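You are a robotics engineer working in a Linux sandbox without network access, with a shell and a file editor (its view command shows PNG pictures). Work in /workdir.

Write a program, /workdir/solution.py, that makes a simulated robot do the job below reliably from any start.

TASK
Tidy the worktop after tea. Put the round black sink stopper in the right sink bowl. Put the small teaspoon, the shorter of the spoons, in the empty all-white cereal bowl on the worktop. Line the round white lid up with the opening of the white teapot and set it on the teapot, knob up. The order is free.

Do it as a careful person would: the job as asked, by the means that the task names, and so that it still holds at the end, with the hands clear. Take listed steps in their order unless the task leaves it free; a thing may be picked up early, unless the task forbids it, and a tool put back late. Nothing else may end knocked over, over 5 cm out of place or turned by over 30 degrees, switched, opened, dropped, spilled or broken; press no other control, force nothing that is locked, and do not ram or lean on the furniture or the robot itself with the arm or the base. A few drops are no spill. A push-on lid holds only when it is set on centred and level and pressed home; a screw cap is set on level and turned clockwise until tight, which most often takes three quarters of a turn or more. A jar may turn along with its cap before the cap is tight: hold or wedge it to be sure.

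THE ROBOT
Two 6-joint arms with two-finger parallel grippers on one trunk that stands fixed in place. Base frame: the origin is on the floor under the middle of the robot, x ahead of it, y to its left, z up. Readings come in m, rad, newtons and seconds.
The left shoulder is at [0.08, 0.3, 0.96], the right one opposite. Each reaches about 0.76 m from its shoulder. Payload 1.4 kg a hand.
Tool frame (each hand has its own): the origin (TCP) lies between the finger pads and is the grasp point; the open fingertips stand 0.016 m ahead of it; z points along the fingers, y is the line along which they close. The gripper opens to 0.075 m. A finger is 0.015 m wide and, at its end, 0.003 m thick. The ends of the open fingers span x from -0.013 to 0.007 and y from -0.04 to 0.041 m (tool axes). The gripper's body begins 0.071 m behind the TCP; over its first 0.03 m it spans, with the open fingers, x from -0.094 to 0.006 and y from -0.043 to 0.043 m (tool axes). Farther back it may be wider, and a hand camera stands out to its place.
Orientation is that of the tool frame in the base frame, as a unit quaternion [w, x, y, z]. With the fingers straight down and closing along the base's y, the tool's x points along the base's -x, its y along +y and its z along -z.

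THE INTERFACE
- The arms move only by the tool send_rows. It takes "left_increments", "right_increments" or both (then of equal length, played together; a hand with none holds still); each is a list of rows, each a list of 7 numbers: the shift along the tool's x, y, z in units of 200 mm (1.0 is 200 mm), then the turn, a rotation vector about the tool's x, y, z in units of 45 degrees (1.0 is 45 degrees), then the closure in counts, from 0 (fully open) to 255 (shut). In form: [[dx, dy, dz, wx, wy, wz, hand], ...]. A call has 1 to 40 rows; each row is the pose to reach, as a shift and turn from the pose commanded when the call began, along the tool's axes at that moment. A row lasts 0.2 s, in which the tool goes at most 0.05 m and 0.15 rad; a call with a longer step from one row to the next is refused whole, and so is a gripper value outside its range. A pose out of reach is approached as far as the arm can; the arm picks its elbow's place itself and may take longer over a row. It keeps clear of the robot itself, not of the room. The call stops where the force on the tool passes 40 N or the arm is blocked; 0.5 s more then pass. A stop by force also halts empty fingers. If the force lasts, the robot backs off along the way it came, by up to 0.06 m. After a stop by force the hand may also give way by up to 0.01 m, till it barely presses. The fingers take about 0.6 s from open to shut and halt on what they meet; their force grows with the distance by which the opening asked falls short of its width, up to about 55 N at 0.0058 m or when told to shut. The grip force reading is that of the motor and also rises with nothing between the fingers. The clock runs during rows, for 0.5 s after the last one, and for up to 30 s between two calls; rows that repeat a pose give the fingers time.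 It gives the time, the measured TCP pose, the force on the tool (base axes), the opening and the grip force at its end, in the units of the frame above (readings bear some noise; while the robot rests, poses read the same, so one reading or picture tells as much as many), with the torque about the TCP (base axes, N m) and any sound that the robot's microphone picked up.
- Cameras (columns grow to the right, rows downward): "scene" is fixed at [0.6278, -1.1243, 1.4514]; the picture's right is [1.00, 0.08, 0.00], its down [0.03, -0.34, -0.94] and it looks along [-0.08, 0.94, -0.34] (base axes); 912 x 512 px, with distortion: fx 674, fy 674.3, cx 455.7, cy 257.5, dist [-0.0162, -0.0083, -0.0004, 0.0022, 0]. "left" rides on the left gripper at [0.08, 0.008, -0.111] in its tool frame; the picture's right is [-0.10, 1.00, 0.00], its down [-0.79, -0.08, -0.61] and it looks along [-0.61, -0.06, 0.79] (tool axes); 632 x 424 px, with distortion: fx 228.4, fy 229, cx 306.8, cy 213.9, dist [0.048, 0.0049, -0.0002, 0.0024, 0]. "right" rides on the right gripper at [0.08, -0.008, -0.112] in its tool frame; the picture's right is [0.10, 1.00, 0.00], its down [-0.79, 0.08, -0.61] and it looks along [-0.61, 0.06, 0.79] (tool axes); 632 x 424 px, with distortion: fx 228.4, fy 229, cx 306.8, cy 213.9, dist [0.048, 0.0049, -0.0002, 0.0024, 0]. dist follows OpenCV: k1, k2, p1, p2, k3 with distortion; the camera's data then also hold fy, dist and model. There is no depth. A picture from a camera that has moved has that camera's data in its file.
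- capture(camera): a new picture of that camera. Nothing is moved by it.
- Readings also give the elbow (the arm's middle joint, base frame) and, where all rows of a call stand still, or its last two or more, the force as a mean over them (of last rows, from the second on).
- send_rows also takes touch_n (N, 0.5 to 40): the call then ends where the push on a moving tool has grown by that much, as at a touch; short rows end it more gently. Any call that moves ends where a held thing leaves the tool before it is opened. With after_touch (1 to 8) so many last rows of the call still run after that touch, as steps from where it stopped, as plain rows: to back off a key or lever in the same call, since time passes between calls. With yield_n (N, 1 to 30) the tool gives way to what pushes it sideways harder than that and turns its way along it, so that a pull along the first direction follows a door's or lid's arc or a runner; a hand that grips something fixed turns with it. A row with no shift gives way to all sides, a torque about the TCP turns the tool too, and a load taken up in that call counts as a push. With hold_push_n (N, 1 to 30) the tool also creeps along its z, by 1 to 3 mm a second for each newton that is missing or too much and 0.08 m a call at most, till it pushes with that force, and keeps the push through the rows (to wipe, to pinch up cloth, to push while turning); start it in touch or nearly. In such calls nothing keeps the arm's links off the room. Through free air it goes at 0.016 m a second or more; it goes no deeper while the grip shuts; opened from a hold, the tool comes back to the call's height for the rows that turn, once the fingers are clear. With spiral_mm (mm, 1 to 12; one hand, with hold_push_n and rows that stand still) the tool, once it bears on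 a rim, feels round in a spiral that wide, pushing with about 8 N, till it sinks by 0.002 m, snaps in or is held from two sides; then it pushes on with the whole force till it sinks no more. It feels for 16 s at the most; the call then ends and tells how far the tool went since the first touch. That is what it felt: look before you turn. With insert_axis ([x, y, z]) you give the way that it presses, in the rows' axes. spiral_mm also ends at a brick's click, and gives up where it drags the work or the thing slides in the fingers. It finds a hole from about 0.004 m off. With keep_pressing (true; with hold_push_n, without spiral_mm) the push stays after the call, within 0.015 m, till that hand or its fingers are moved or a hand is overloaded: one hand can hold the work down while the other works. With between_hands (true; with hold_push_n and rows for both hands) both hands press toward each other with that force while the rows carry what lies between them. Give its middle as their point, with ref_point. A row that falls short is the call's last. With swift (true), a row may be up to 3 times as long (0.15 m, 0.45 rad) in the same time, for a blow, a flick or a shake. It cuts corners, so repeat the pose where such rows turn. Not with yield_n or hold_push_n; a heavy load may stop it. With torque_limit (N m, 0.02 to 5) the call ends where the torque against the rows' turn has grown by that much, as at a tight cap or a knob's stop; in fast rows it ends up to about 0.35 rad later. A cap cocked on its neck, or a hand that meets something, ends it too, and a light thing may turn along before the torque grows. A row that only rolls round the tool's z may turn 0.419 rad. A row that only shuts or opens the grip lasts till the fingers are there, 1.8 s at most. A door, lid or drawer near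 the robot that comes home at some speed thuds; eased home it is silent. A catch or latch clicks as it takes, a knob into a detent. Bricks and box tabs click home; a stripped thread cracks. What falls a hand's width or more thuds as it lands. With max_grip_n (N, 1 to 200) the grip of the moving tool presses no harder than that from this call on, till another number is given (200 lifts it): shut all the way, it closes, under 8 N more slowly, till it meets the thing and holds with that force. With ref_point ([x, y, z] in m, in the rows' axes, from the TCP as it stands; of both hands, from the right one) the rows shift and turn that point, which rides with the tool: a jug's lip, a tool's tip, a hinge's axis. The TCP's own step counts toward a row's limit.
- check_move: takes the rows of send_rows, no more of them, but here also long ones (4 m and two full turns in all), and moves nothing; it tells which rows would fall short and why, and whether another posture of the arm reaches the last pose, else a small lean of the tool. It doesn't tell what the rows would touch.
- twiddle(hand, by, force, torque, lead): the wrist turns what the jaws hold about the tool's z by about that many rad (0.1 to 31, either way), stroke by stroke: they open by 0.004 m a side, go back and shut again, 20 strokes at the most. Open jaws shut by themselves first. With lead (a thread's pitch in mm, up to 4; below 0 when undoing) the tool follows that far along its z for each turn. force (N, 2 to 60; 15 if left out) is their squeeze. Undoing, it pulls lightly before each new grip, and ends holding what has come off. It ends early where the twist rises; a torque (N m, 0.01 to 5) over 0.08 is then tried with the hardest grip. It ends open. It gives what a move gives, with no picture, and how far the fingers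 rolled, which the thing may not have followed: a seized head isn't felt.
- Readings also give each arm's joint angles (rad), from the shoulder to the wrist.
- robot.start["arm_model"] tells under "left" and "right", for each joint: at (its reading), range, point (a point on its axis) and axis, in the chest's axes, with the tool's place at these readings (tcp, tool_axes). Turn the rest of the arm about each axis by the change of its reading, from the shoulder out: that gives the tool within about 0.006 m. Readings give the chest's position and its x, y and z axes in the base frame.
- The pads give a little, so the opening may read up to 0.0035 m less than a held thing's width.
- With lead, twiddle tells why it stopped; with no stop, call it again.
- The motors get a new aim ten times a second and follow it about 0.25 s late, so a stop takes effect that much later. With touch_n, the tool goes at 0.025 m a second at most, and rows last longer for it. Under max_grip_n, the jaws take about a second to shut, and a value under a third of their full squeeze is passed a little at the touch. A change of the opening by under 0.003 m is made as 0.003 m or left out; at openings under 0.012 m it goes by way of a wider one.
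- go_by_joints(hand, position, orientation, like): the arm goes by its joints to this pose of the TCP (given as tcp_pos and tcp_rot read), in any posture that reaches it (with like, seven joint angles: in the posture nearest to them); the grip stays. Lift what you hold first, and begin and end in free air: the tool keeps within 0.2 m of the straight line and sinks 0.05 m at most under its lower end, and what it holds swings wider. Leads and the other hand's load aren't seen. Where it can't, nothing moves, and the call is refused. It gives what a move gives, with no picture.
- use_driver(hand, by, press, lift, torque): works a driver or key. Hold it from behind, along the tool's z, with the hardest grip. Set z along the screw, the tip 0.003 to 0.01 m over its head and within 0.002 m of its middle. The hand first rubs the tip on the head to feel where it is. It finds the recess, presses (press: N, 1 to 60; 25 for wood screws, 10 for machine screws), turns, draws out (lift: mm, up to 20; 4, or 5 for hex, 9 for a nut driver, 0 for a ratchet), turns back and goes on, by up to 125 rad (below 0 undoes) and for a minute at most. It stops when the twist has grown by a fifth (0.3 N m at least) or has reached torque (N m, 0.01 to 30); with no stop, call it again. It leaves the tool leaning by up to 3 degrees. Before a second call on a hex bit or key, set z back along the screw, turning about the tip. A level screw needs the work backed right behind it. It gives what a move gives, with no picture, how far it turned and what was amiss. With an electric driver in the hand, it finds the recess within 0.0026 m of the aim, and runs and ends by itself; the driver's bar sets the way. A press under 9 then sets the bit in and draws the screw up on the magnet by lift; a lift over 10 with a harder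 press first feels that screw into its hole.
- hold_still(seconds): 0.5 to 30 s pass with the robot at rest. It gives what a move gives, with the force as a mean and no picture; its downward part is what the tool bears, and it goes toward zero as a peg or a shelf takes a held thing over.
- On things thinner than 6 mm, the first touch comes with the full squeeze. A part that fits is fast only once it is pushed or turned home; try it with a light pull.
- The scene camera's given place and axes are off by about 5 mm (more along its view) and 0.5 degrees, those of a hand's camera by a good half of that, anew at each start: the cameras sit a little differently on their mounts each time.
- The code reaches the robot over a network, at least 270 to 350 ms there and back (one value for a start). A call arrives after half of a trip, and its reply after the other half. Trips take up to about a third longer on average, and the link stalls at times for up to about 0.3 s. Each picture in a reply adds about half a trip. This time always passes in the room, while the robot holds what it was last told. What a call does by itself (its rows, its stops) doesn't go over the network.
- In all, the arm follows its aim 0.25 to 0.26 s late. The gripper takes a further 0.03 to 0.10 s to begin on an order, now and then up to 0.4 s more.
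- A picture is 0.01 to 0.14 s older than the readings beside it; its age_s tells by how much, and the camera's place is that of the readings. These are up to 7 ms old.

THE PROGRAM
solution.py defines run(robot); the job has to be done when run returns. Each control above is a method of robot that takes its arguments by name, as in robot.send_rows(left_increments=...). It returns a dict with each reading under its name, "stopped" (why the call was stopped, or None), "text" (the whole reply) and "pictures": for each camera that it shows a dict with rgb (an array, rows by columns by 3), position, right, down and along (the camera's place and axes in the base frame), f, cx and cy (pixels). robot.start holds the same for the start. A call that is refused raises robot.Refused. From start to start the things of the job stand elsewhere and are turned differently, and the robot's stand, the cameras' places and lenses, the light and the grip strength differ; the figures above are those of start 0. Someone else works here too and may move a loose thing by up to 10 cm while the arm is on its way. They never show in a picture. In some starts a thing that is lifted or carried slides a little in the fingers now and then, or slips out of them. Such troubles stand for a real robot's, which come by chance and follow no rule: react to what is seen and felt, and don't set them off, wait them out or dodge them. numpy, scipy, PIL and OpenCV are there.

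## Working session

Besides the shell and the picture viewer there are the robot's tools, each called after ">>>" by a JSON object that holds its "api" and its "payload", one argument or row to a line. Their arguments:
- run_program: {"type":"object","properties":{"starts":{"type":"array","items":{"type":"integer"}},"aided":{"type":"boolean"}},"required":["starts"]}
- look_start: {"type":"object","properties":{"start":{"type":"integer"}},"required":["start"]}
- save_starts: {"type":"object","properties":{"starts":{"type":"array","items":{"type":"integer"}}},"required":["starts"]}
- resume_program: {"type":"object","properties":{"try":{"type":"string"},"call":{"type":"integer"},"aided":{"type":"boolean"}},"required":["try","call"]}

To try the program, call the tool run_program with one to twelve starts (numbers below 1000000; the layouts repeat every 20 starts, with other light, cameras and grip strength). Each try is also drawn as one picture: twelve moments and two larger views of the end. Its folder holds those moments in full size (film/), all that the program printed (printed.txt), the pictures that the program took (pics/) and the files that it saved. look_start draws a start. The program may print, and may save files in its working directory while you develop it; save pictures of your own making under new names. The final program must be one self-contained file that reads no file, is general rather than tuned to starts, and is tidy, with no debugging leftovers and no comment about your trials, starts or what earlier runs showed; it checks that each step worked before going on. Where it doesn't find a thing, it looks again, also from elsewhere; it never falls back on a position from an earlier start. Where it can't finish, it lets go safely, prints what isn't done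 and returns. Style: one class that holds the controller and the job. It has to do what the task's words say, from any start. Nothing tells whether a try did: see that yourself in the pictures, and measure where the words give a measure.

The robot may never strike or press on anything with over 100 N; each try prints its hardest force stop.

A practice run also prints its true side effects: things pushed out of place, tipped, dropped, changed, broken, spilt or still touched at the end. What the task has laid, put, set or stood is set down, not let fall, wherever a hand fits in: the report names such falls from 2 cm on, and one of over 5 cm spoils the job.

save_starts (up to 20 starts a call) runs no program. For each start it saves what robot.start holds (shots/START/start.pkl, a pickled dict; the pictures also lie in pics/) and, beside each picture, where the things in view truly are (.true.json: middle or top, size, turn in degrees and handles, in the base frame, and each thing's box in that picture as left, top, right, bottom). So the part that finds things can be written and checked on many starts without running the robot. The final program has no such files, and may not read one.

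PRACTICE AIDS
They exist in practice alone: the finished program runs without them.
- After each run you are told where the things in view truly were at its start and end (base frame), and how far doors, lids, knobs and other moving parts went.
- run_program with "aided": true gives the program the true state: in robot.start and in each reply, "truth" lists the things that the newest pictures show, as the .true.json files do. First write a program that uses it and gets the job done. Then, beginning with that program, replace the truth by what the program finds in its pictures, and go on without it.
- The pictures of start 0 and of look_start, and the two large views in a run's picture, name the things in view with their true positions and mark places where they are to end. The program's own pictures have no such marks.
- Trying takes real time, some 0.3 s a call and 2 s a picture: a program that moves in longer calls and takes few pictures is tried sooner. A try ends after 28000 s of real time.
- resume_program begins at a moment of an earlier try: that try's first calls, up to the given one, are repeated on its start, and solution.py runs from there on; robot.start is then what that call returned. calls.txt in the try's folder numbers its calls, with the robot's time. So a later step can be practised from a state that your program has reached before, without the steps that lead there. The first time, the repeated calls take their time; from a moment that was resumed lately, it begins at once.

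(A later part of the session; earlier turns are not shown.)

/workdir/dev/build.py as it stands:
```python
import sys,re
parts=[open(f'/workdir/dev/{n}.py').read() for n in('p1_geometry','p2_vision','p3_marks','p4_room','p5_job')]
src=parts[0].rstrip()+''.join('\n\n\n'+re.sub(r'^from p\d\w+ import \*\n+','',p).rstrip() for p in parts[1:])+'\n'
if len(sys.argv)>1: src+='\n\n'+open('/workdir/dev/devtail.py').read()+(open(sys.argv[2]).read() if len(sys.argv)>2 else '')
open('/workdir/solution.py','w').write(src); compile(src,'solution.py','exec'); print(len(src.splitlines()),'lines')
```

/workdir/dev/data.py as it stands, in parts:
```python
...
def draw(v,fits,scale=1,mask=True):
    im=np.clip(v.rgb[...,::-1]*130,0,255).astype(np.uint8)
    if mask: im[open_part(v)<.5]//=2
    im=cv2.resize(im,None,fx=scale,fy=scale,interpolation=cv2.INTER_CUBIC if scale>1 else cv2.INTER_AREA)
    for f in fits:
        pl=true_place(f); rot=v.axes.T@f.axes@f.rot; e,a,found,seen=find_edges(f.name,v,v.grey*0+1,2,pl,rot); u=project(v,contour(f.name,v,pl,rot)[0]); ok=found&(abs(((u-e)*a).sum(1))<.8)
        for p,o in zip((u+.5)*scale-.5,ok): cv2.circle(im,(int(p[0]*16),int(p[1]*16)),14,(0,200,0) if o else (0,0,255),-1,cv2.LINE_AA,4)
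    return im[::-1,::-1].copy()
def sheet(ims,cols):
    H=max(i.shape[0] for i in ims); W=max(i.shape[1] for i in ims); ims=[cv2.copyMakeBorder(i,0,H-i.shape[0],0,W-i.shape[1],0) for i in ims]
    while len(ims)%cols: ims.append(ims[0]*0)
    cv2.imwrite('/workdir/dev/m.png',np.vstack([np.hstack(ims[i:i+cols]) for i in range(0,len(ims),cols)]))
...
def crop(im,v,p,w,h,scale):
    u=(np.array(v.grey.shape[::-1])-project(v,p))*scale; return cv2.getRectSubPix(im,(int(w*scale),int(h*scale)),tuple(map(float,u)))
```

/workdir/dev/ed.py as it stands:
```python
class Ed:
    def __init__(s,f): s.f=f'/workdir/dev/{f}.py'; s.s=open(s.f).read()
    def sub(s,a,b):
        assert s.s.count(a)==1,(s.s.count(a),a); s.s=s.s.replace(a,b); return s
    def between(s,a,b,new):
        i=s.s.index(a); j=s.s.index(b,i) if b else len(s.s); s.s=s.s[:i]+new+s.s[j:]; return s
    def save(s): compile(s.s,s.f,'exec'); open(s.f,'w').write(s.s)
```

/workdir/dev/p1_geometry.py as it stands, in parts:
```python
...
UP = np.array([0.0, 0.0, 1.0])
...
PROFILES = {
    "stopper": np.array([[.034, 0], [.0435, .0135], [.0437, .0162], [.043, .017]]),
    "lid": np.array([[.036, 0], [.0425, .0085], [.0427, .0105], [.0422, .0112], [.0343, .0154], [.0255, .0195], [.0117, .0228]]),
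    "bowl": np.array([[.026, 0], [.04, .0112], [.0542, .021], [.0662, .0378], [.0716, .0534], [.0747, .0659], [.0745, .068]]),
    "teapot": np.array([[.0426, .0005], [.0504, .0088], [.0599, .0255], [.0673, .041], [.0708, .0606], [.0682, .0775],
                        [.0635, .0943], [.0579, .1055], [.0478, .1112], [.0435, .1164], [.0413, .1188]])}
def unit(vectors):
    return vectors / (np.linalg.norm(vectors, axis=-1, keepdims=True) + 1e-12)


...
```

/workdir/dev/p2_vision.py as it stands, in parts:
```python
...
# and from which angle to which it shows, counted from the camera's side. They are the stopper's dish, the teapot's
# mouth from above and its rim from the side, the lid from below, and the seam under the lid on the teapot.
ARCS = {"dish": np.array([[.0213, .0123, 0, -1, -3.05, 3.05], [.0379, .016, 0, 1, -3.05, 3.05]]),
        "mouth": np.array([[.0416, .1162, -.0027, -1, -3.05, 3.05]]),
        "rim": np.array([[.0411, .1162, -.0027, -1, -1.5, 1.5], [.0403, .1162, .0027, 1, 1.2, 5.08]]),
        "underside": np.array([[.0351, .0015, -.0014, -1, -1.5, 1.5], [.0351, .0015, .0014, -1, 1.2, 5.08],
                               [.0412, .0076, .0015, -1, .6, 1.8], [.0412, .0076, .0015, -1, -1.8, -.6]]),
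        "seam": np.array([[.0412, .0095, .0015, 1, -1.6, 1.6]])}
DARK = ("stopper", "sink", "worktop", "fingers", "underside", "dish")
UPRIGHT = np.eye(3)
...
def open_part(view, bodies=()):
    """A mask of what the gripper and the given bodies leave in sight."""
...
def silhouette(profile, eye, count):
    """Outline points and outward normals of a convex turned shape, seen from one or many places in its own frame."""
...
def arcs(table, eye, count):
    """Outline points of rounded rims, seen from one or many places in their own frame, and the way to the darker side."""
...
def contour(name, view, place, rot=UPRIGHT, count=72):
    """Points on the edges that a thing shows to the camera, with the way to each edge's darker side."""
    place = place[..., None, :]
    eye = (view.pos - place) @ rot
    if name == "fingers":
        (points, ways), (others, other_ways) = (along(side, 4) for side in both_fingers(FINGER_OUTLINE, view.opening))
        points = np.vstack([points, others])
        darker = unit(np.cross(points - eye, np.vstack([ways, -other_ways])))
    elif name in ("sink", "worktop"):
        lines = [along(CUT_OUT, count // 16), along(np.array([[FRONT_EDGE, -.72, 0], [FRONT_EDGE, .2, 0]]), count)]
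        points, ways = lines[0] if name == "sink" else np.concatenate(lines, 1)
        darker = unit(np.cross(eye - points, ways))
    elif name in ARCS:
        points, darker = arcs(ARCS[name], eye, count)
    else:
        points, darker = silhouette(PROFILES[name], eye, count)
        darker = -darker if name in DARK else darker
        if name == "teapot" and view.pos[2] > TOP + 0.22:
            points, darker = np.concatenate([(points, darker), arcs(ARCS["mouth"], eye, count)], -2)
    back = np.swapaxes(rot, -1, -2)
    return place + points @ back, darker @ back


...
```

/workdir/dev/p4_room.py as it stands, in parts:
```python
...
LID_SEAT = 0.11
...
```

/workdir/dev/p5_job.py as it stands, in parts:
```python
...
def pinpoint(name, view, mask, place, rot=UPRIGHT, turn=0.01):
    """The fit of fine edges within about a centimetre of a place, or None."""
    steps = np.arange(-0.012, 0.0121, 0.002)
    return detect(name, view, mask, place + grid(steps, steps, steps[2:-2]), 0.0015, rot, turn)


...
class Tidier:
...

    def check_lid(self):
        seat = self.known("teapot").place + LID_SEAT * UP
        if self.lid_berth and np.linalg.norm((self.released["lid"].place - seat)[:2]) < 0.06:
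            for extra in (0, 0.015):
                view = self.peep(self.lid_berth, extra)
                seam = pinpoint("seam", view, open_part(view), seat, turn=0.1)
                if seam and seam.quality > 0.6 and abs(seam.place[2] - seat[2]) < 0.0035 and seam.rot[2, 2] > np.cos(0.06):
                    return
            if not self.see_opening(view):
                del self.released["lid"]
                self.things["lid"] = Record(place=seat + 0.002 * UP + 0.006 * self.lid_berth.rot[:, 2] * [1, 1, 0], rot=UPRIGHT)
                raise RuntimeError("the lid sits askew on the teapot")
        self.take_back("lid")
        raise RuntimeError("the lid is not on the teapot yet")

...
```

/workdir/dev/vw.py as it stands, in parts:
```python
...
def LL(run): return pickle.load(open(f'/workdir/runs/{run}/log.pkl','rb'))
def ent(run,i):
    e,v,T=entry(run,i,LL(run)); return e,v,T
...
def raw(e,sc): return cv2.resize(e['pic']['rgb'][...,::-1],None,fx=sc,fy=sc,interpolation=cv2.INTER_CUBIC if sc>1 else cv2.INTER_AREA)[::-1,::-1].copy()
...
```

```bash
cd /workdir/dev; for s in 14 8 11 13; do echo == $s; cat ../runs/019_start$s/trace.txt | cut -c1-170; done; cat data.py | head -60
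```

```text
== 14
[28] survey 8 [0.679 0.277] teapot e[5,-1,1] yaw0 | bowl e[4,-1,0] | lid e[3,-1,0] | stopper e[5,1,0] yaw-5 | spoon e[2,-1,0] yaw-0
[30] look #8 r lid e[4,1,2] q0.94 d0.22
[42] lower 9 [1.1,-0.3,0.2] push [-1  0 -3] F [0 0 3]
[43] grip 0.0187
[48] lid in hand #9 [0.2,-0.0,-0.7] pitch-8 roll-0
      rim q0.79 [1.0,-3.5,1.1] tilt0.6
[50] lid in hand #10 [-0.1,0.1,0.0] pitch-8 roll-0
[54] lower 3 [0.9,0.0,0.4] push [-1  1 12] F [5 3 1]
   [59] TRUTH teapot lid [0.668, 0.013, 1.066] -> [0.674, 0.016, 1.04] -177.0 7
      seam q0.73 [-1.1,3.7,-1.7] tilt0.1
[62] end 149.7 cpu 17 pics 12
== 8
[28] survey 8 [0.67  0.282] teapot e[-4,3,1] yaw-3 | bowl e[-2,3,0] | lid e[-3,2,0] | stopper e[-4,3,0] yaw-5 | spoon e[-3,-3,0] yaw-0
[30] look #8 r lid e[-2,1,1] q0.94 d0.21
[41] lower 8 [-0.4,-0.1,0.2] push [ 0 -1 -4] F [0 0 2]
[42] grip 0.019
[46] lid in hand #9 [-1.2,-0.4,0.6] pitch-8 roll-1
      rim q0.80 [1.4,-1.6,3.0] tilt0.7
[48] lid in hand #10 [0.3,0.1,-0.1] pitch-8 roll-1
[55] lower 6 [-0.2,-0.0,1.8] push [-2 -1  7] F [-1  0 -1]
   [60] TRUTH teapot lid [0.694, -0.009, 1.062] -> [0.702, -0.011, 1.04] 22.0 7
      seam q0.59 [-1.4,0.7,2.9] tilt5.0
      seam MISSED
      rim MISSED
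[62] FAIL Trouble: the lid sits askew on the teapot.
[74] lower 10 [0.2,0.1,-0.8] push [ 1  0 -8] F [-2  0  1]
[75] grip 0.019
[86] lower 6 [0.6,0.9,14.8] push [ -5  -3 -10] F [ 2  0 -2]
   [92] TRUTH teapot lid [0.702, -0.011, 1.04] -> [0.432, -0.015, 0.93] 28.0 0
[92] look #13 r lid e[-2,0,1] q0.94 d0.19
[103] lower 8 [0.8,0.1,0.3] push [-2 -2 -4] F [0 0 4]
[104] grip 0.0186
[109] lid in hand #14 [3.4,-1.2,1.2] pitch-10 roll0
      rim q0.80 [0.1,-0.5,-0.1] tilt0.6
[111] lid in hand #15 [-0.1,0.1,-0.6] pitch-10 roll0
[116] lower 5 [0.4,0.1,12.2] push [-2 -2 13] F [ 0  0 -2]
   [121] TRUTH teapot lid [0.694, -0.01, 1.062] -> [0.7, -0.01, 1.039] 9.0 0
      seam q0.81 [-0.7,1.4,1.3] tilt1.3
[124] end 271.6 cpu 22 pics 17
== 11
[28] survey 8 [0.667 0.226] teapot e[-8,-3,1] yaw6 | bowl e[-7,-3,0] | lid e[-7,-2,0] | stopper e[-7,-2,0] yaw-6 | spoon e[-10,-2,0] yaw-2
[30] look #8 r lid e[-8,0,2] q0.94 d0.21
[42] lower 10 [-0.4,-0.1,-1.3] push [-1 -1 -3] F [-1  1  3]
[43] grip 0.0189
[48] lid in hand #9 [-0.7,-0.2,-0.2] pitch-8 roll0
      rim q0.78 [0.9,-2.8,1.1] tilt0.4
[50] lid in hand #10 [-0.2,-0.0,-0.2] pitch-8 roll0
[56] lower 5 [-0.7,0.2,0.9] push [-3 -2  6] F [ 4  2 -1]
   [61] TRUTH teapot lid [0.698, -0.068, 1.064] -> [0.7, -0.064, 1.04] -79.0 14
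      seam q0.43 [4.3,1.8,9.7] tilt3.9
      seam MISSED
      rim MISSED
[63] FAIL Trouble: the lid sits askew on the teapot.
[78] lower 13 [0.5,-0.1,4.0] push [ 1  0 -1] F [ 0 -1  1]
[79] grip 0.0195
[89] lower 6 [1.0,1.2,13.4] push [ -4  -2 -16] F [-2 -2  3]
   [90] STOP tidy/tidy/bring_lid/bring_lid/bring_lid_nearer/put/let_go/grip/grip/play None [('right hand out of reach, approached as far as the arm can', "row 1 (row 1: t
   [96] TRUTH teapot lid [0.7, -0.064, 1.04] -> [0.432, -0.07, 0.93] -75.0 0
[96] look #13 r lid e[-8,-1,2] q0.94 d0.19
[107] lower 9 [-0.1,0.0,-1.7] push [ 0 -1 -3] F [0 1 1]
[108] grip 0.0189
[112] lid in hand #14 [-0.9,-0.0,-1.0] pitch-8 roll0
      rim q0.79 [0.2,-0.1,0.1] tilt0.3
[114] lid in hand #15 [0.3,0.1,0.2] pitch-8 roll0
[121] lower 7 [0.2,0.2,9.2] push [  2  -4 -14] F [-4 -1  0]
   [126] TRUTH teapot lid [0.698, -0.067, 1.066] -> [0.699, -0.062, 1.039] -64.0 0
      seam q0.88 [-0.6,-0.9,1.0] tilt1.8
[128] end 274.5 cpu 19 pics 17
== 13
[28] survey 8 [0.681 0.282] teapot e[6,3,1] yaw-3 | bowl e[7,3,0] | lid e[6,3,0] | stopper e[7,5,0] yaw-10 | spoon e[5,1,0] yaw-2
[31] look #8 r lid e[7,4,3] q0.93 d0.21
[43] lower 10 [0.4,-0.4,0.2] push [ 0  0 -5] F [-1  0  1]
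[44] grip 0.0184
[48] lid in hand #9 [-1.4,-0.1,1.1] pitch-9 roll-1
      rim q0.79 [2.0,-3.4,3.1] tilt0.5
[50] lid in hand #10 [0.3,-0.6,-0.7] pitch-9 roll-1
[54] lower 3 [-0.4,-0.4,-0.2] push [ 1  2 -5] F [-4 -2  0]
   [59] TRUTH teapot lid [0.694, -0.011, 1.067] -> [0.697, -0.011, 1.04] 75.0 10
      seam q0.70 [9.0,14.4,-3.4] tilt10.1
      seam MISSED
      rim MISSED
[61] FAIL Trouble: the lid sits askew on the teapot.
[75] lower 12 [0.2,0.7,0.7] push [  1   0 -13] F [0 1 2]
[76] grip 0.0184
[87] lower 6 [0.7,0.4,15.9] push [ -4  -1 -16] F [0 0 2]
   [93] TRUTH teapot lid [0.697, -0.011, 1.04] -> [0.428, -0.018, 0.93] 83.0 0
[93] look #13 r lid e[7,4,1] q0.92 d0.19
[105] lower 9 [0.2,0.1,-0.1] push [-1 -2 -4] F [2 0 2]
[106] grip 0.0184
[110] lid in hand #14 [-1.4,-0.6,0.4] pitch-9 roll-0
      rim q0.80 [0.8,-0.3,0.0] tilt0.6
[112] lid in hand #15 [0.2,0.1,-0.3] pitch-9 roll-0
[119] lower 7 [-0.0,0.0,11.3] push [-2  0  8] F [ 0 -1 -1]
   [124] TRUTH teapot lid [0.695, -0.01, 1.067] -> [0.702, -0.013, 1.039] 67.0 0
      seam q0.88 [1.9,-0.4,0.6] tilt0.7
[127] end 285.1 cpu 20 pics 17
import sys,pickle,glob,time; sys.path.insert(0,'/workdir/dev')
from p2_vision import *
np.set_printoptions(suppress=True,precision=3,linewidth=200)
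NM={'stopper':'sink stopper','lid':'teapot lid','bowl':'cereal bowl','teapot':'teapot','spoon':'teaspoon','sink':'right sink bowl'}
def mkarms(): return {n:Record(name=n,base=np.array([.06,y,.96]),offsets=np.zeros(6),mount=np.zeros(6)) for n,y in(('right',-.3),('left',.3))}
def pose_of(e):
    s=e['state']; h=e['cam']; w,x,y,z=s[h+'_tcp_rot']; return np.array(s[h+'_tcp_pos']),Rotation.from_quat([x,y,z,w]).as_matrix()
def tplace(t):
    if t['name']=='right sink bowl': return np.r_[t['top'][:2],TOP]
    p=np.r_[t['centre'][:2],t['centre'][2]-t['size'][2]/2]
    if abs(p[2]-TOP)<.0015: p[2]=TOP
    if t['name']=='teapot': p=p+.0044*level(np.radians(t['yaw']))
    return p
def load(run):
    L=pickle.load(open(f'/workdir/runs/{run}/log.pkl','rb')); arms=mkarms(); T={}
    V=[make_view(arms[e['cam']],e['pic'],pose_of(e),e['state'][e['cam']+'_gripper_width']) for e in L if e['cam']!='scene']
    for e in L:
        for t in e['truth'] or []:
            for k,n in NM.items():
                if t['name']==n and k not in T: T[k]=Record(place=tplace(t),yaw=np.radians(t['yaw']))
    return arms,V,T,L
RUNS=['009_start1']+[f'010_start{s}' for s in(0,3,6,9,12,16,17,19)]
def draw(v,fits,scale=1,mask=True):
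    im=np.clip(v.rgb[...,::-1]*130,0,255).astype(np.uint8)
    if mask: im[open_part(v)<.5]//=2
    im=cv2.resize(im,None,fx=scale,fy=scale,interpolation=cv2.INTER_CUBIC if scale>1 else cv2.INTER_AREA)
    for f in fits:
        pl=true_place(f); rot=v.axes.T@f.axes@f.rot; e,a,found,seen=find_edges(f.name,v,v.grey*0+1,2,pl,rot); u=project(v,contour(f.name,v,pl,rot)[0]); ok=found&(abs(((u-e)*a).sum(1))<.8)
        for p,o in zip((u+.5)*scale-.5,ok): cv2.circle(im,(int(p[0]*16),int(p[1]*16)),14,(0,200,0) if o else (0,0,255),-1,cv2.LINE_AA,4)
    return im[::-1,::-1].copy()
def sheet(ims,cols):
    H=max(i.shape[0] for i in ims); W=max(i.shape[1] for i in ims); ims=[cv2.copyMakeBorder(i,0,H-i.shape[0],0,W-i.shape[1],0) for i in ims]
    while len(ims)%cols: ims.append(ims[0]*0)
    cv2.imwrite('/workdir/dev/m.png',np.vstack([np.hstack(ims[i:i+cols]) for i in range(0,len(ims),cols)]))
def entry(run,i,L=None):
    L=L or pickle.load(open(f'/workdir/runs/{run}/log.pkl','rb')); e=L[i]; a=mkarms()[e['cam']]
    a.offsets=e.get('offsets',np.radians([0.3,0.8,-1.1,0.2,0.7,-4.6])); a.mount=e.get('mount',np.zeros(6)); a.load=e.get('load')
    v=make_view(a,e['pic'],pose_of(e),e['state'][e['cam']+'_gripper_width'])
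    T={k:t for t in e['truth'] or [] for k,n in NM.items() if t['name']==n}
    return e,v,T
def tpot(t): return np.r_[t['centre'][:2],TOP]+.0044*level(np.radians(t['yaw']))
def crop(im,v,p,w,h,scale):
    u=(np.array(v.grey.shape[::-1])-project(v,p))*scale; return cv2.getRectSubPix(im,(int(w*scale),int(h*scale)),tuple(map(float,u)))
```

```bash
cd /workdir/dev; cat > t33.py <<'E'
from vw import *
import os
ims=[]
for run in sorted(os.listdir('../runs')):
    if run<'015' or not os.path.exists(f'../runs/{run}/log.pkl'): continue
    L=LL(run)
    for i,e in enumerate(L):
        if 'check_lid' in e['tag'] and not('check_lid' in L[i-1]['tag']):
            e,v,T=ent(run,i); seat=e['things']['teapot'].place+LID_SEAT*UP
            f=pinpoint('seam',v,open_part(v),seat,turn=.1)
            tl=T['lid']['tilt'] if 'lid' in T else None
            print(run,i,tl,f and (round(f.quality,2),((f.place-seat)*1e3).round(1),round(np.degrees(np.arccos(f.rot[2,2])),1)),((v.pos-seat)*1e3).round())
            if run>='017':
                im=crop(raw(e,1.6),v,seat+.012*UP,200,110,1.6); cv2.putText(im,f'{run} {i} t{tl}',(4,14),0,.45,(0,0,255),1); ims.append(im)
sheet(ims,4)
E
python t33.py
```

```text
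017_start2 20 0 (np.float64(0.89), array([ 0.9, -0.9,  1.6]), np.float64(1.3)) [-140. -113.   48.]
017_start4 24 0 (np.float64(0.89), array([1.6, 2. , 0.8]), np.float64(0.9)) [-158.  -79.   44.]
017_start5 20 0 (np.float64(0.88), array([-0.1,  3.9,  0.1]), np.float64(0.7)) [-159.   91.   47.]
017_start7 20 0 (np.float64(1.0), array([2.9, 0.1, 1.6]), np.float64(1.2)) [-145. -114.   41.]
018_start10 12 0 (np.float64(0.91), array([ 1.8, -0.3,  0.3]), np.float64(1.2)) [-162.  -73.   49.]
018_start11 12 16 None [-133. -136.   43.]
018_start8 13 12 (np.float64(0.43), array([3.7, 4. , 1. ]), np.float64(5.9)) [-129. -127.   48.]
018_start9 12 0 (np.float64(0.87), array([-0.3,  3.4, -0.2]), np.float64(1.0)) [-146. -123.   56.]
019_start11 11 14 (np.float64(0.43), array([4.3, 1.8, 9.7]), np.float64(3.9)) [-151. -114.   42.]
019_start11 16 0 (np.float64(0.88), array([-0.6, -0.9,  1. ]), np.float64(1.8)) [-153. -102.   45.]
019_start13 11 10 (np.float64(0.7), array([ 9. , 14.4, -3.4]), np.float64(10.1)) [-171.  -83.   48.]
019_start13 16 0 (np.float64(0.88), array([ 1.9, -0.4,  0.6]), np.float64(0.7)) [-165.  -83.   43.]
019_start14 11 7 (np.float64(0.73), array([-1.1,  3.7, -1.7]), np.float64(0.1)) [-158.  -81.   49.]
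019_start8 11 7 (np.float64(0.59), array([-1.4,  0.7,  2.9]), np.float64(5.0)) [-158.  -80.   49.]
019_start8 16 0 (np.float64(0.81), array([-0.7,  1.4,  1.3]), np.float64(1.3)) [-162.  -83.   52.]
```

View /workdir/dev/m.png

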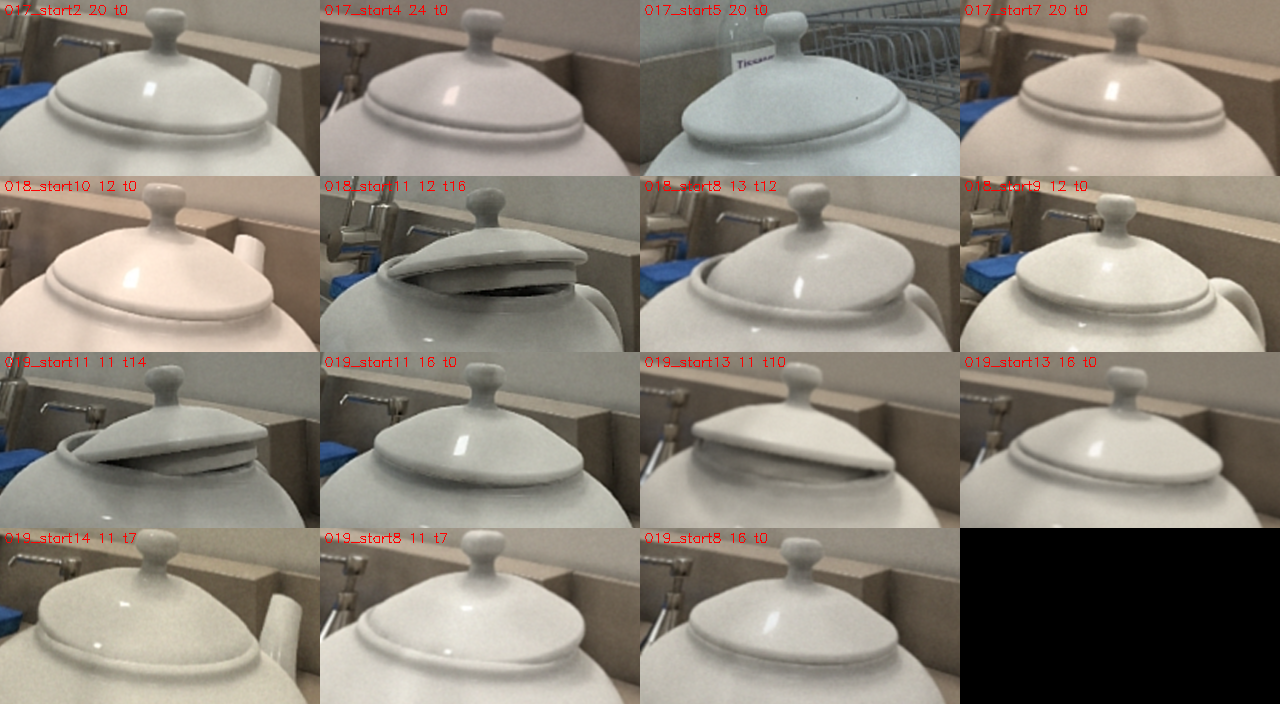

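```bash
cd /workdir/dev; cat > t34.py <<'E'
from vw import *
import os,p2_vision
ims=[]
_c=p2_vision.contour
def contour2(name,view,place,rot=UPRIGHT,count=72):
    if name!='seated': return _c(name,view,place,rot,count)
    a=_c('seam',view,place,rot,count); b=_c('lid',view,place,rot,count)
    return [np.concatenate([x,y[...,count//2:,:]],-2) for x,y in zip(a,b)]
def contour3(name,view,place,rot=UPRIGHT,count=72):
    if name!='seated': return _c(name,view,place,rot,count)
    a=_c('seam',view,place,rot,count); b=_c('lid',view,place,rot,count)
    return [np.concatenate([x,y[...,:count//2,:]],-2) for x,y in zip(a,b)]
import data
for run in sorted(os.listdir('../runs')):
    if run<'015' or not os.path.exists(f'../runs/{run}/log.pkl'): continue
    L=LL(run)
    for i,e in enumerate(L):
        if 'check_lid' in e['tag'] :
            e,v,T=ent(run,i); seat=e['things']['teapot'].place+LID_SEAT*UP
            p2_vision.contour=data.contour=contour3
            f=pinpoint('seated',v,open_part(v),seat,turn=.1)
            tl=T['lid']['tilt'] if 'lid' in T else None
            print(run,i,tl,f and (float(round(f.quality,2)),((f.place-seat)*1e3).round(1),float(round(np.degrees(np.arccos(f.rot[2,2])),1))))
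            if 'check_lid' not in L[i-1]['tag']:
                im=crop(draw(v,[f] if f else [],1.6,False),v,seat+.012*UP,200,110,1.6); cv2.putText(im,f'{run} {i} t{tl}',(4,14),0,.45,(0,0,255),1); ims.append(im)
sheet(ims,4)
E
python t34.py
```

```text
017_start2 20 0 (0.87, array([ 1. , -0.7,  1. ]), 2.1)
017_start4 24 0 (0.8, array([0.4, 1.3, 0.1]), 2.4)
017_start5 20 0 (0.86, array([-1.1,  4.8, -0.6]), 1.9)
017_start7 20 0 (0.85, array([ 2.6, -0.2,  0.9]), 2.5)
018_start10 12 0 (0.87, array([ 1.7, -0.3, -0.3]), 2.1)
018_start11 12 16 None
018_start11 13 16 None
018_start11 14 16 (0.72, array([  5. , -15. ,   1.2]), 4.0)
018_start8 13 12 None
018_start8 14 12 None
018_start8 15 12 None
018_start9 12 0 (0.83, array([-0.2,  3.5, -0.9]), 1.9)
019_start11 11 14 (0.42, array([  4.8, -16.5,   3. ]), 3.3)
019_start11 12 14 None
019_start11 16 0 (0.88, array([-0.3, -0.4,  0.3]), 2.5)
019_start13 11 10 (0.89, array([-6.5,  0.4,  1.2]), 9.2)
019_start13 12 10 (0.74, array([-8.5, -0.9,  0.9]), 7.8)
019_start13 16 0 (0.86, array([ 0.6, -1.2, -0.4]), 2.4)
019_start14 11 7 (0.59, array([4.2, 9.9, 1.4]), 3.4)
019_start8 11 7 (0.55, array([7.5, 1.6, 2. ]), 3.4)
019_start8 12 7 (0.82, array([6.1, 1.4, 1.1]), 4.1)
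019_start8 16 0 (0.9, array([-0.6,  1.5,  0.8]), 2.0)
```

View /workdir/dev/m.png

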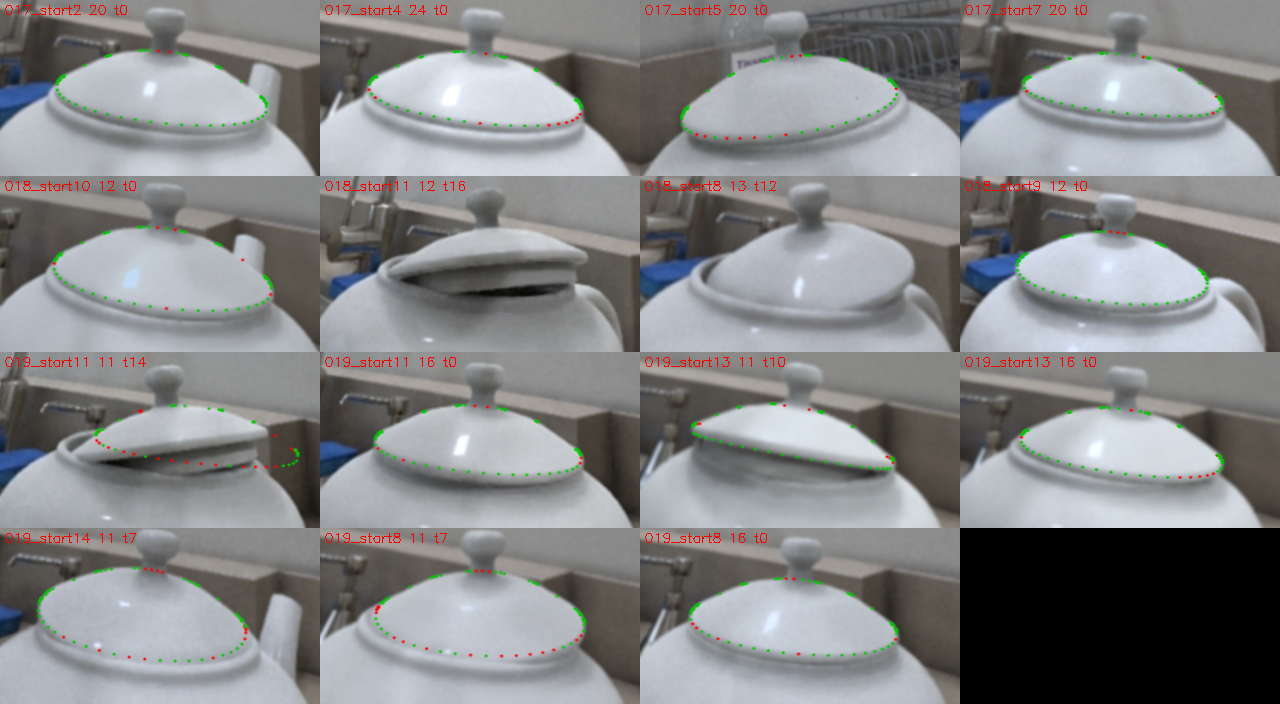

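```bash
cd /workdir/dev; python - <<'E'
from ed import *
Ed('p2_vision').sub('''        points, darker = arcs(ARCS[name], eye, count)
''','''        points, darker = arcs(ARCS[name], eye, count)
        if name == "seam":
            dome = np.array(silhouette(PROFILES["lid"], eye, count))[..., :count // 2, :]
            points, darker = np.concatenate([(points, darker), dome], -2)
''').save()
E
cat > t34.py <<'E'
from vw import *
import os,p2_vision
D=[]
for run in sorted(os.listdir('../runs')):
    if run<'015' or not os.path.exists(f'../runs/{run}/log.pkl'): continue
    for i,e in enumerate(LL(run)):
        if 'check_lid' in e['tag'] :
            e,v,T=ent(run,i); D.append((T['lid']['tilt'],run,i,v,e['things']['teapot'].place+LID_SEAT*UP))
D.sort(key=lambda d:d[0])
for row in ([.0412,.0095,.0015,1,-1.6,1.6],[.0412,.0085,.0015,1,-1.6,1.6],[.0412,.0105,.0015,1,-1.6,1.6],[.0412,.0085,.0015,1,-1.3,1.3]):
    ARCS['seam'][0]=row; print(row)
    for tl,run,i,v,seat in D:
        f=pinpoint('seam',v,open_part(v),seat,turn=.1)
        if f: w=unit((v.pos-seat)*[1,1,0]); print('  ',run,i,tl,f'q{f.quality:.2f}',((f.place-seat)*1e3).round(1),f'toward {np.degrees(f.rot[:,2]@w):.1f} side {np.degrees(f.rot[:,2]@np.cross(UP,w)):.1f}')
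E
python t34.py
```

```text
[0.0412, 0.0095, 0.0015, 1, -1.6, 1.6]
   017_start2 20 0 q0.87 [ 1.  -0.7  1. ] toward -2.1 side -0.2
   017_start4 24 0 q0.80 [0.4 1.3 0.1] toward -2.3 side -0.1
   017_start5 20 0 q0.86 [-1.1  4.8 -0.6] toward -1.9 side -0.6
   017_start7 20 0 q0.85 [ 2.6 -0.2  0.9] toward -2.5 side -0.0
   018_start10 12 0 q0.87 [ 1.7 -0.3 -0.3] toward -2.0 side -0.6
   018_start9 12 0 q0.83 [-0.2  3.5 -0.9] toward -1.9 side -0.2
   019_start11 16 0 q0.88 [-0.3 -0.4  0.3] toward -2.4 side -0.6
   019_start13 16 0 q0.86 [ 0.6 -1.2 -0.4] toward -2.2 side 1.0
   019_start8 16 0 q0.90 [-0.6  1.5  0.8] toward -2.0 side 0.1
   019_start14 11 7 q0.59 [4.2 9.9 1.4] toward 2.9 side 1.7
   019_start8 11 7 q0.55 [7.5 1.6 2. ] toward 2.1 side -2.7
   019_start8 12 7 q0.82 [6.1 1.4 1.1] toward 1.8 side -3.7
   019_start13 11 10 q0.89 [-6.5  0.4  1.2] toward -8.8 side 2.7
   019_start13 12 10 q0.74 [-8.5 -0.9  0.9] toward -7.2 side 3.1
   019_start11 11 14 q0.42 [  4.8 -16.5   3. ] toward -3.3 side -0.1
   018_start11 14 16 q0.72 [  5.  -15.    1.2] toward -4.0 side 0.2
[0.0412, 0.0085, 0.0015, 1, -1.6, 1.6]
   017_start2 20 0 q0.81 [2.1 0.3 0.9] toward -3.2 side -0.2
   017_start4 24 0 q0.81 [-2.7 -0.2  0.1] toward 0.1 side -0.3
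   017_start5 20 0 q0.77 [ 0.1  4.3 -0.6] toward -2.9 side -0.6
   017_start7 20 0 q0.86 [-0.6 -2.8  0.8] toward -0.1 side -0.0
   018_start10 12 0 q0.73 [ 2.9  0.3 -0.4] toward -3.0 side -0.6
   018_start9 12 0 q0.80 [ 0.3  3.9 -0.9] toward -3.1 side -0.3
   019_start11 16 0 q0.80 [0.5 0.1 0.3] toward -3.6 side -0.6
   019_start13 16 0 q0.80 [ 1.9 -0.7 -0.3] toward -3.3 side 0.9
   019_start8 16 0 q0.77 [0.2 2.  0.7] toward -3.1 side 0.1
   019_start14 11 7 q0.52 [ 4.7 10.3  1.5] toward 1.8 side 1.6
   019_start8 11 7 q0.53 [8.3 1.8 2. ] toward 1.2 side -2.5
   019_start8 12 7 q0.73 [7.6 1.7 0.7] toward 1.9 side -3.2
   019_start13 11 10 q0.76 [-4.6  1.4  0.9] toward -10.0 side 2.8
   019_start13 12 10 q0.87 [-7.5 -0.3  0.8] toward -10.5 side 3.0
   018_start8 13 12 q0.48 [16.1  2.5  1.8] toward 3.1 side -5.4
   018_start8 15 12 q0.40 [ 9.9 -5.8  3.3] toward 1.7 side -5.1
   018_start11 14 16 q0.66 [  7.6 -13.5   0.7] toward -4.4 side 0.8
[0.0412, 0.0105, 0.0015, 1, -1.6, 1.6]
   017_start2 20 0 q0.90 [ 0.3 -1.2  0.9] toward -1.1 side -0.2
   017_start4 24 0 q0.94 [0.5 1.4 0. ] toward -1.0 side -0.3
   017_start5 20 0 q0.87 [-1.2  4.5 -0.6] toward -0.9 side 0.1
   017_start7 20 0 q0.93 [ 2.2 -0.5  0.8] toward -1.2 side -0.0
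   018_start10 12 0 q0.91 [ 1.3 -0.5 -0.4] toward -0.8 side -0.6
   018_start9 12 0 q0.83 [-0.5  3.2 -1. ] toward -0.7 side -0.3
   019_start11 16 0 q0.91 [-0.9 -1.1  0.3] toward -1.4 side -0.3
   019_start13 16 0 q0.93 [ 0.5 -0.9 -0.3] toward -1.0 side 0.3
   019_start8 16 0 q0.90 [-0.9  1.3  0.6] toward -0.8 side 0.1
   019_start14 11 7 q0.52 [ 4.6 10.2  1.2] toward 4.2 side 1.7
   019_start8 11 7 q0.51 [7.5 1.6 1.8] toward 3.3 side -2.8
   019_start8 12 7 q0.83 [5.3 1.1 0.9] toward 4.0 side -3.9
   019_start13 11 10 q0.89 [-6.5  0.6  1.2] toward -7.4 side 2.4
   019_start13 12 10 q0.76 [-3.   3.3 -0.4] toward -10.6 side 1.4
   018_start11 14 16 q0.66 [  5.7 -15.1   0.7] toward -2.2 side 0.6
[0.0412, 0.0085, 0.0015, 1, -1.3, 1.3]
   017_start2 20 0 q0.89 [2.6 0.6 0.8] toward -2.9 side -0.2
   017_start4 24 0 q0.85 [-2.1  0.1  0.1] toward 0.2 side -0.3
   017_start5 20 0 q0.87 [ 0.3  4.  -0.7] toward -3.1 side -0.4
   017_start7 20 0 q0.90 [-0.4 -2.6  0.8] toward -0.0 side 0.0
   018_start10 12 0 q0.82 [ 3.3  0.5 -0.4] toward -2.9 side -0.6
   018_start9 12 0 q0.87 [ 0.9  4.5 -1. ] toward -2.9 side -0.4
   019_start11 16 0 q0.86 [1.2 0.6 0.3] toward -3.4 side -0.5
   019_start13 16 0 q0.90 [ 1.6 -0.8 -0.4] toward -3.3 side 1.1
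   019_start8 16 0 q0.83 [0.7 2.3 0.6] toward -2.9 side -0.1
   019_start14 11 7 q0.58 [ 5.  10.4  1.4] toward 1.5 side 1.7
   019_start8 11 7 q0.51 [8.9 2.2 1.9] toward 1.1 side -2.7
   019_start8 12 7 q0.84 [6.1 1.5 1. ] toward 2.2 side -3.8
   019_start13 11 10 q0.93 [-4.5  1.4  0.9] toward -10.0 side 2.7
   019_start13 12 10 q0.93 [-6.4  0.2  0.5] toward -10.2 side 3.0
   018_start8 15 12 q0.46 [18.9  3.5  0.5] toward 4.2 side -4.9
   018_start11 14 16 q0.62 [  5.6 -15.3   0.7] toward -1.5 side 0.6
```

```bash
cd /workdir/dev; python - <<'E'
from ed import *
Ed('p2_vision').sub('[[.0412, .0095, .0015, 1, -1.6, 1.6]]','[[.0412, .0108, .0015, 1, -1.6, 1.6]]').sub('and the seam under the lid on the teapot.','and the seam under the domed lid on the teapot.').save()
Ed('p5_job').sub('seam.quality > 0.6 and abs(seam.place[2] - seat[2]) < 0.0035 and seam.rot[2, 2] > np.cos(0.06)','seam.quality > 0.68 and np.linalg.norm((seam.place - seat) * [1, 1, 3]) < 0.012 and seam.rot[2, 2] > np.cos(0.052)').save()
E
sed -i 's/^for row in .*/for row in ([.0412,.0108,.0015,1,-1.6,1.6],):/' t34.py; python t34.py; python build.py dev
```

```text
[0.0412, 0.0108, 0.0015, 1, -1.6, 1.6]
   017_start2 20 0 q0.89 [ 0.3 -1.2  0.8] toward -0.7 side -0.2
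   017_start4 24 0 q0.91 [0.5 1.4 0. ] toward -0.6 side -0.3
   017_start5 20 0 q0.85 [-1.4  4.6 -0.6] toward -0.5 side 0.1
   017_start7 20 0 q0.94 [ 1.9 -0.7  0.7] toward -0.9 side -0.0
   018_start10 12 0 q0.88 [ 1.3 -0.5 -0.4] toward -0.4 side -0.6
   018_start9 12 0 q0.81 [-0.7  3.1 -1. ] toward -0.4 side -0.2
   019_start11 16 0 q0.88 [-1.2 -1.2  0.3] toward -1.1 side -0.3
   019_start13 16 0 q0.85 [ 0.4 -0.9 -0.3] toward -0.6 side 0.2
   019_start8 16 0 q0.89 [-0.9  1.3  0.6] toward -0.4 side 0.2
   019_start14 11 7 q0.51 [ 5.  10.2  1.4] toward 2.4 side 2.1
   019_start8 11 7 q0.51 [8.3 1.8 1.6] toward 3.9 side -2.7
   019_start8 12 7 q0.85 [5.4 1.1 0.9] toward 3.6 side -3.9
   019_start13 11 10 q0.89 [-4.9  1.8  1. ] toward -6.7 side 1.9
   019_start13 12 10 q0.76 [-2.9  3.3 -0.4] toward -10.2 side 1.4
   019_start11 11 14 q0.42 [  3.9 -17.    3. ] toward -5.3 side -1.4
   018_start11 12 16 q0.42 [11.7 -7.7  3.1] toward -3.5 side -1.1
   018_start11 14 16 q0.60 [  4.8 -15.    0.9] toward -2.0 side -0.1
1353 lines
```

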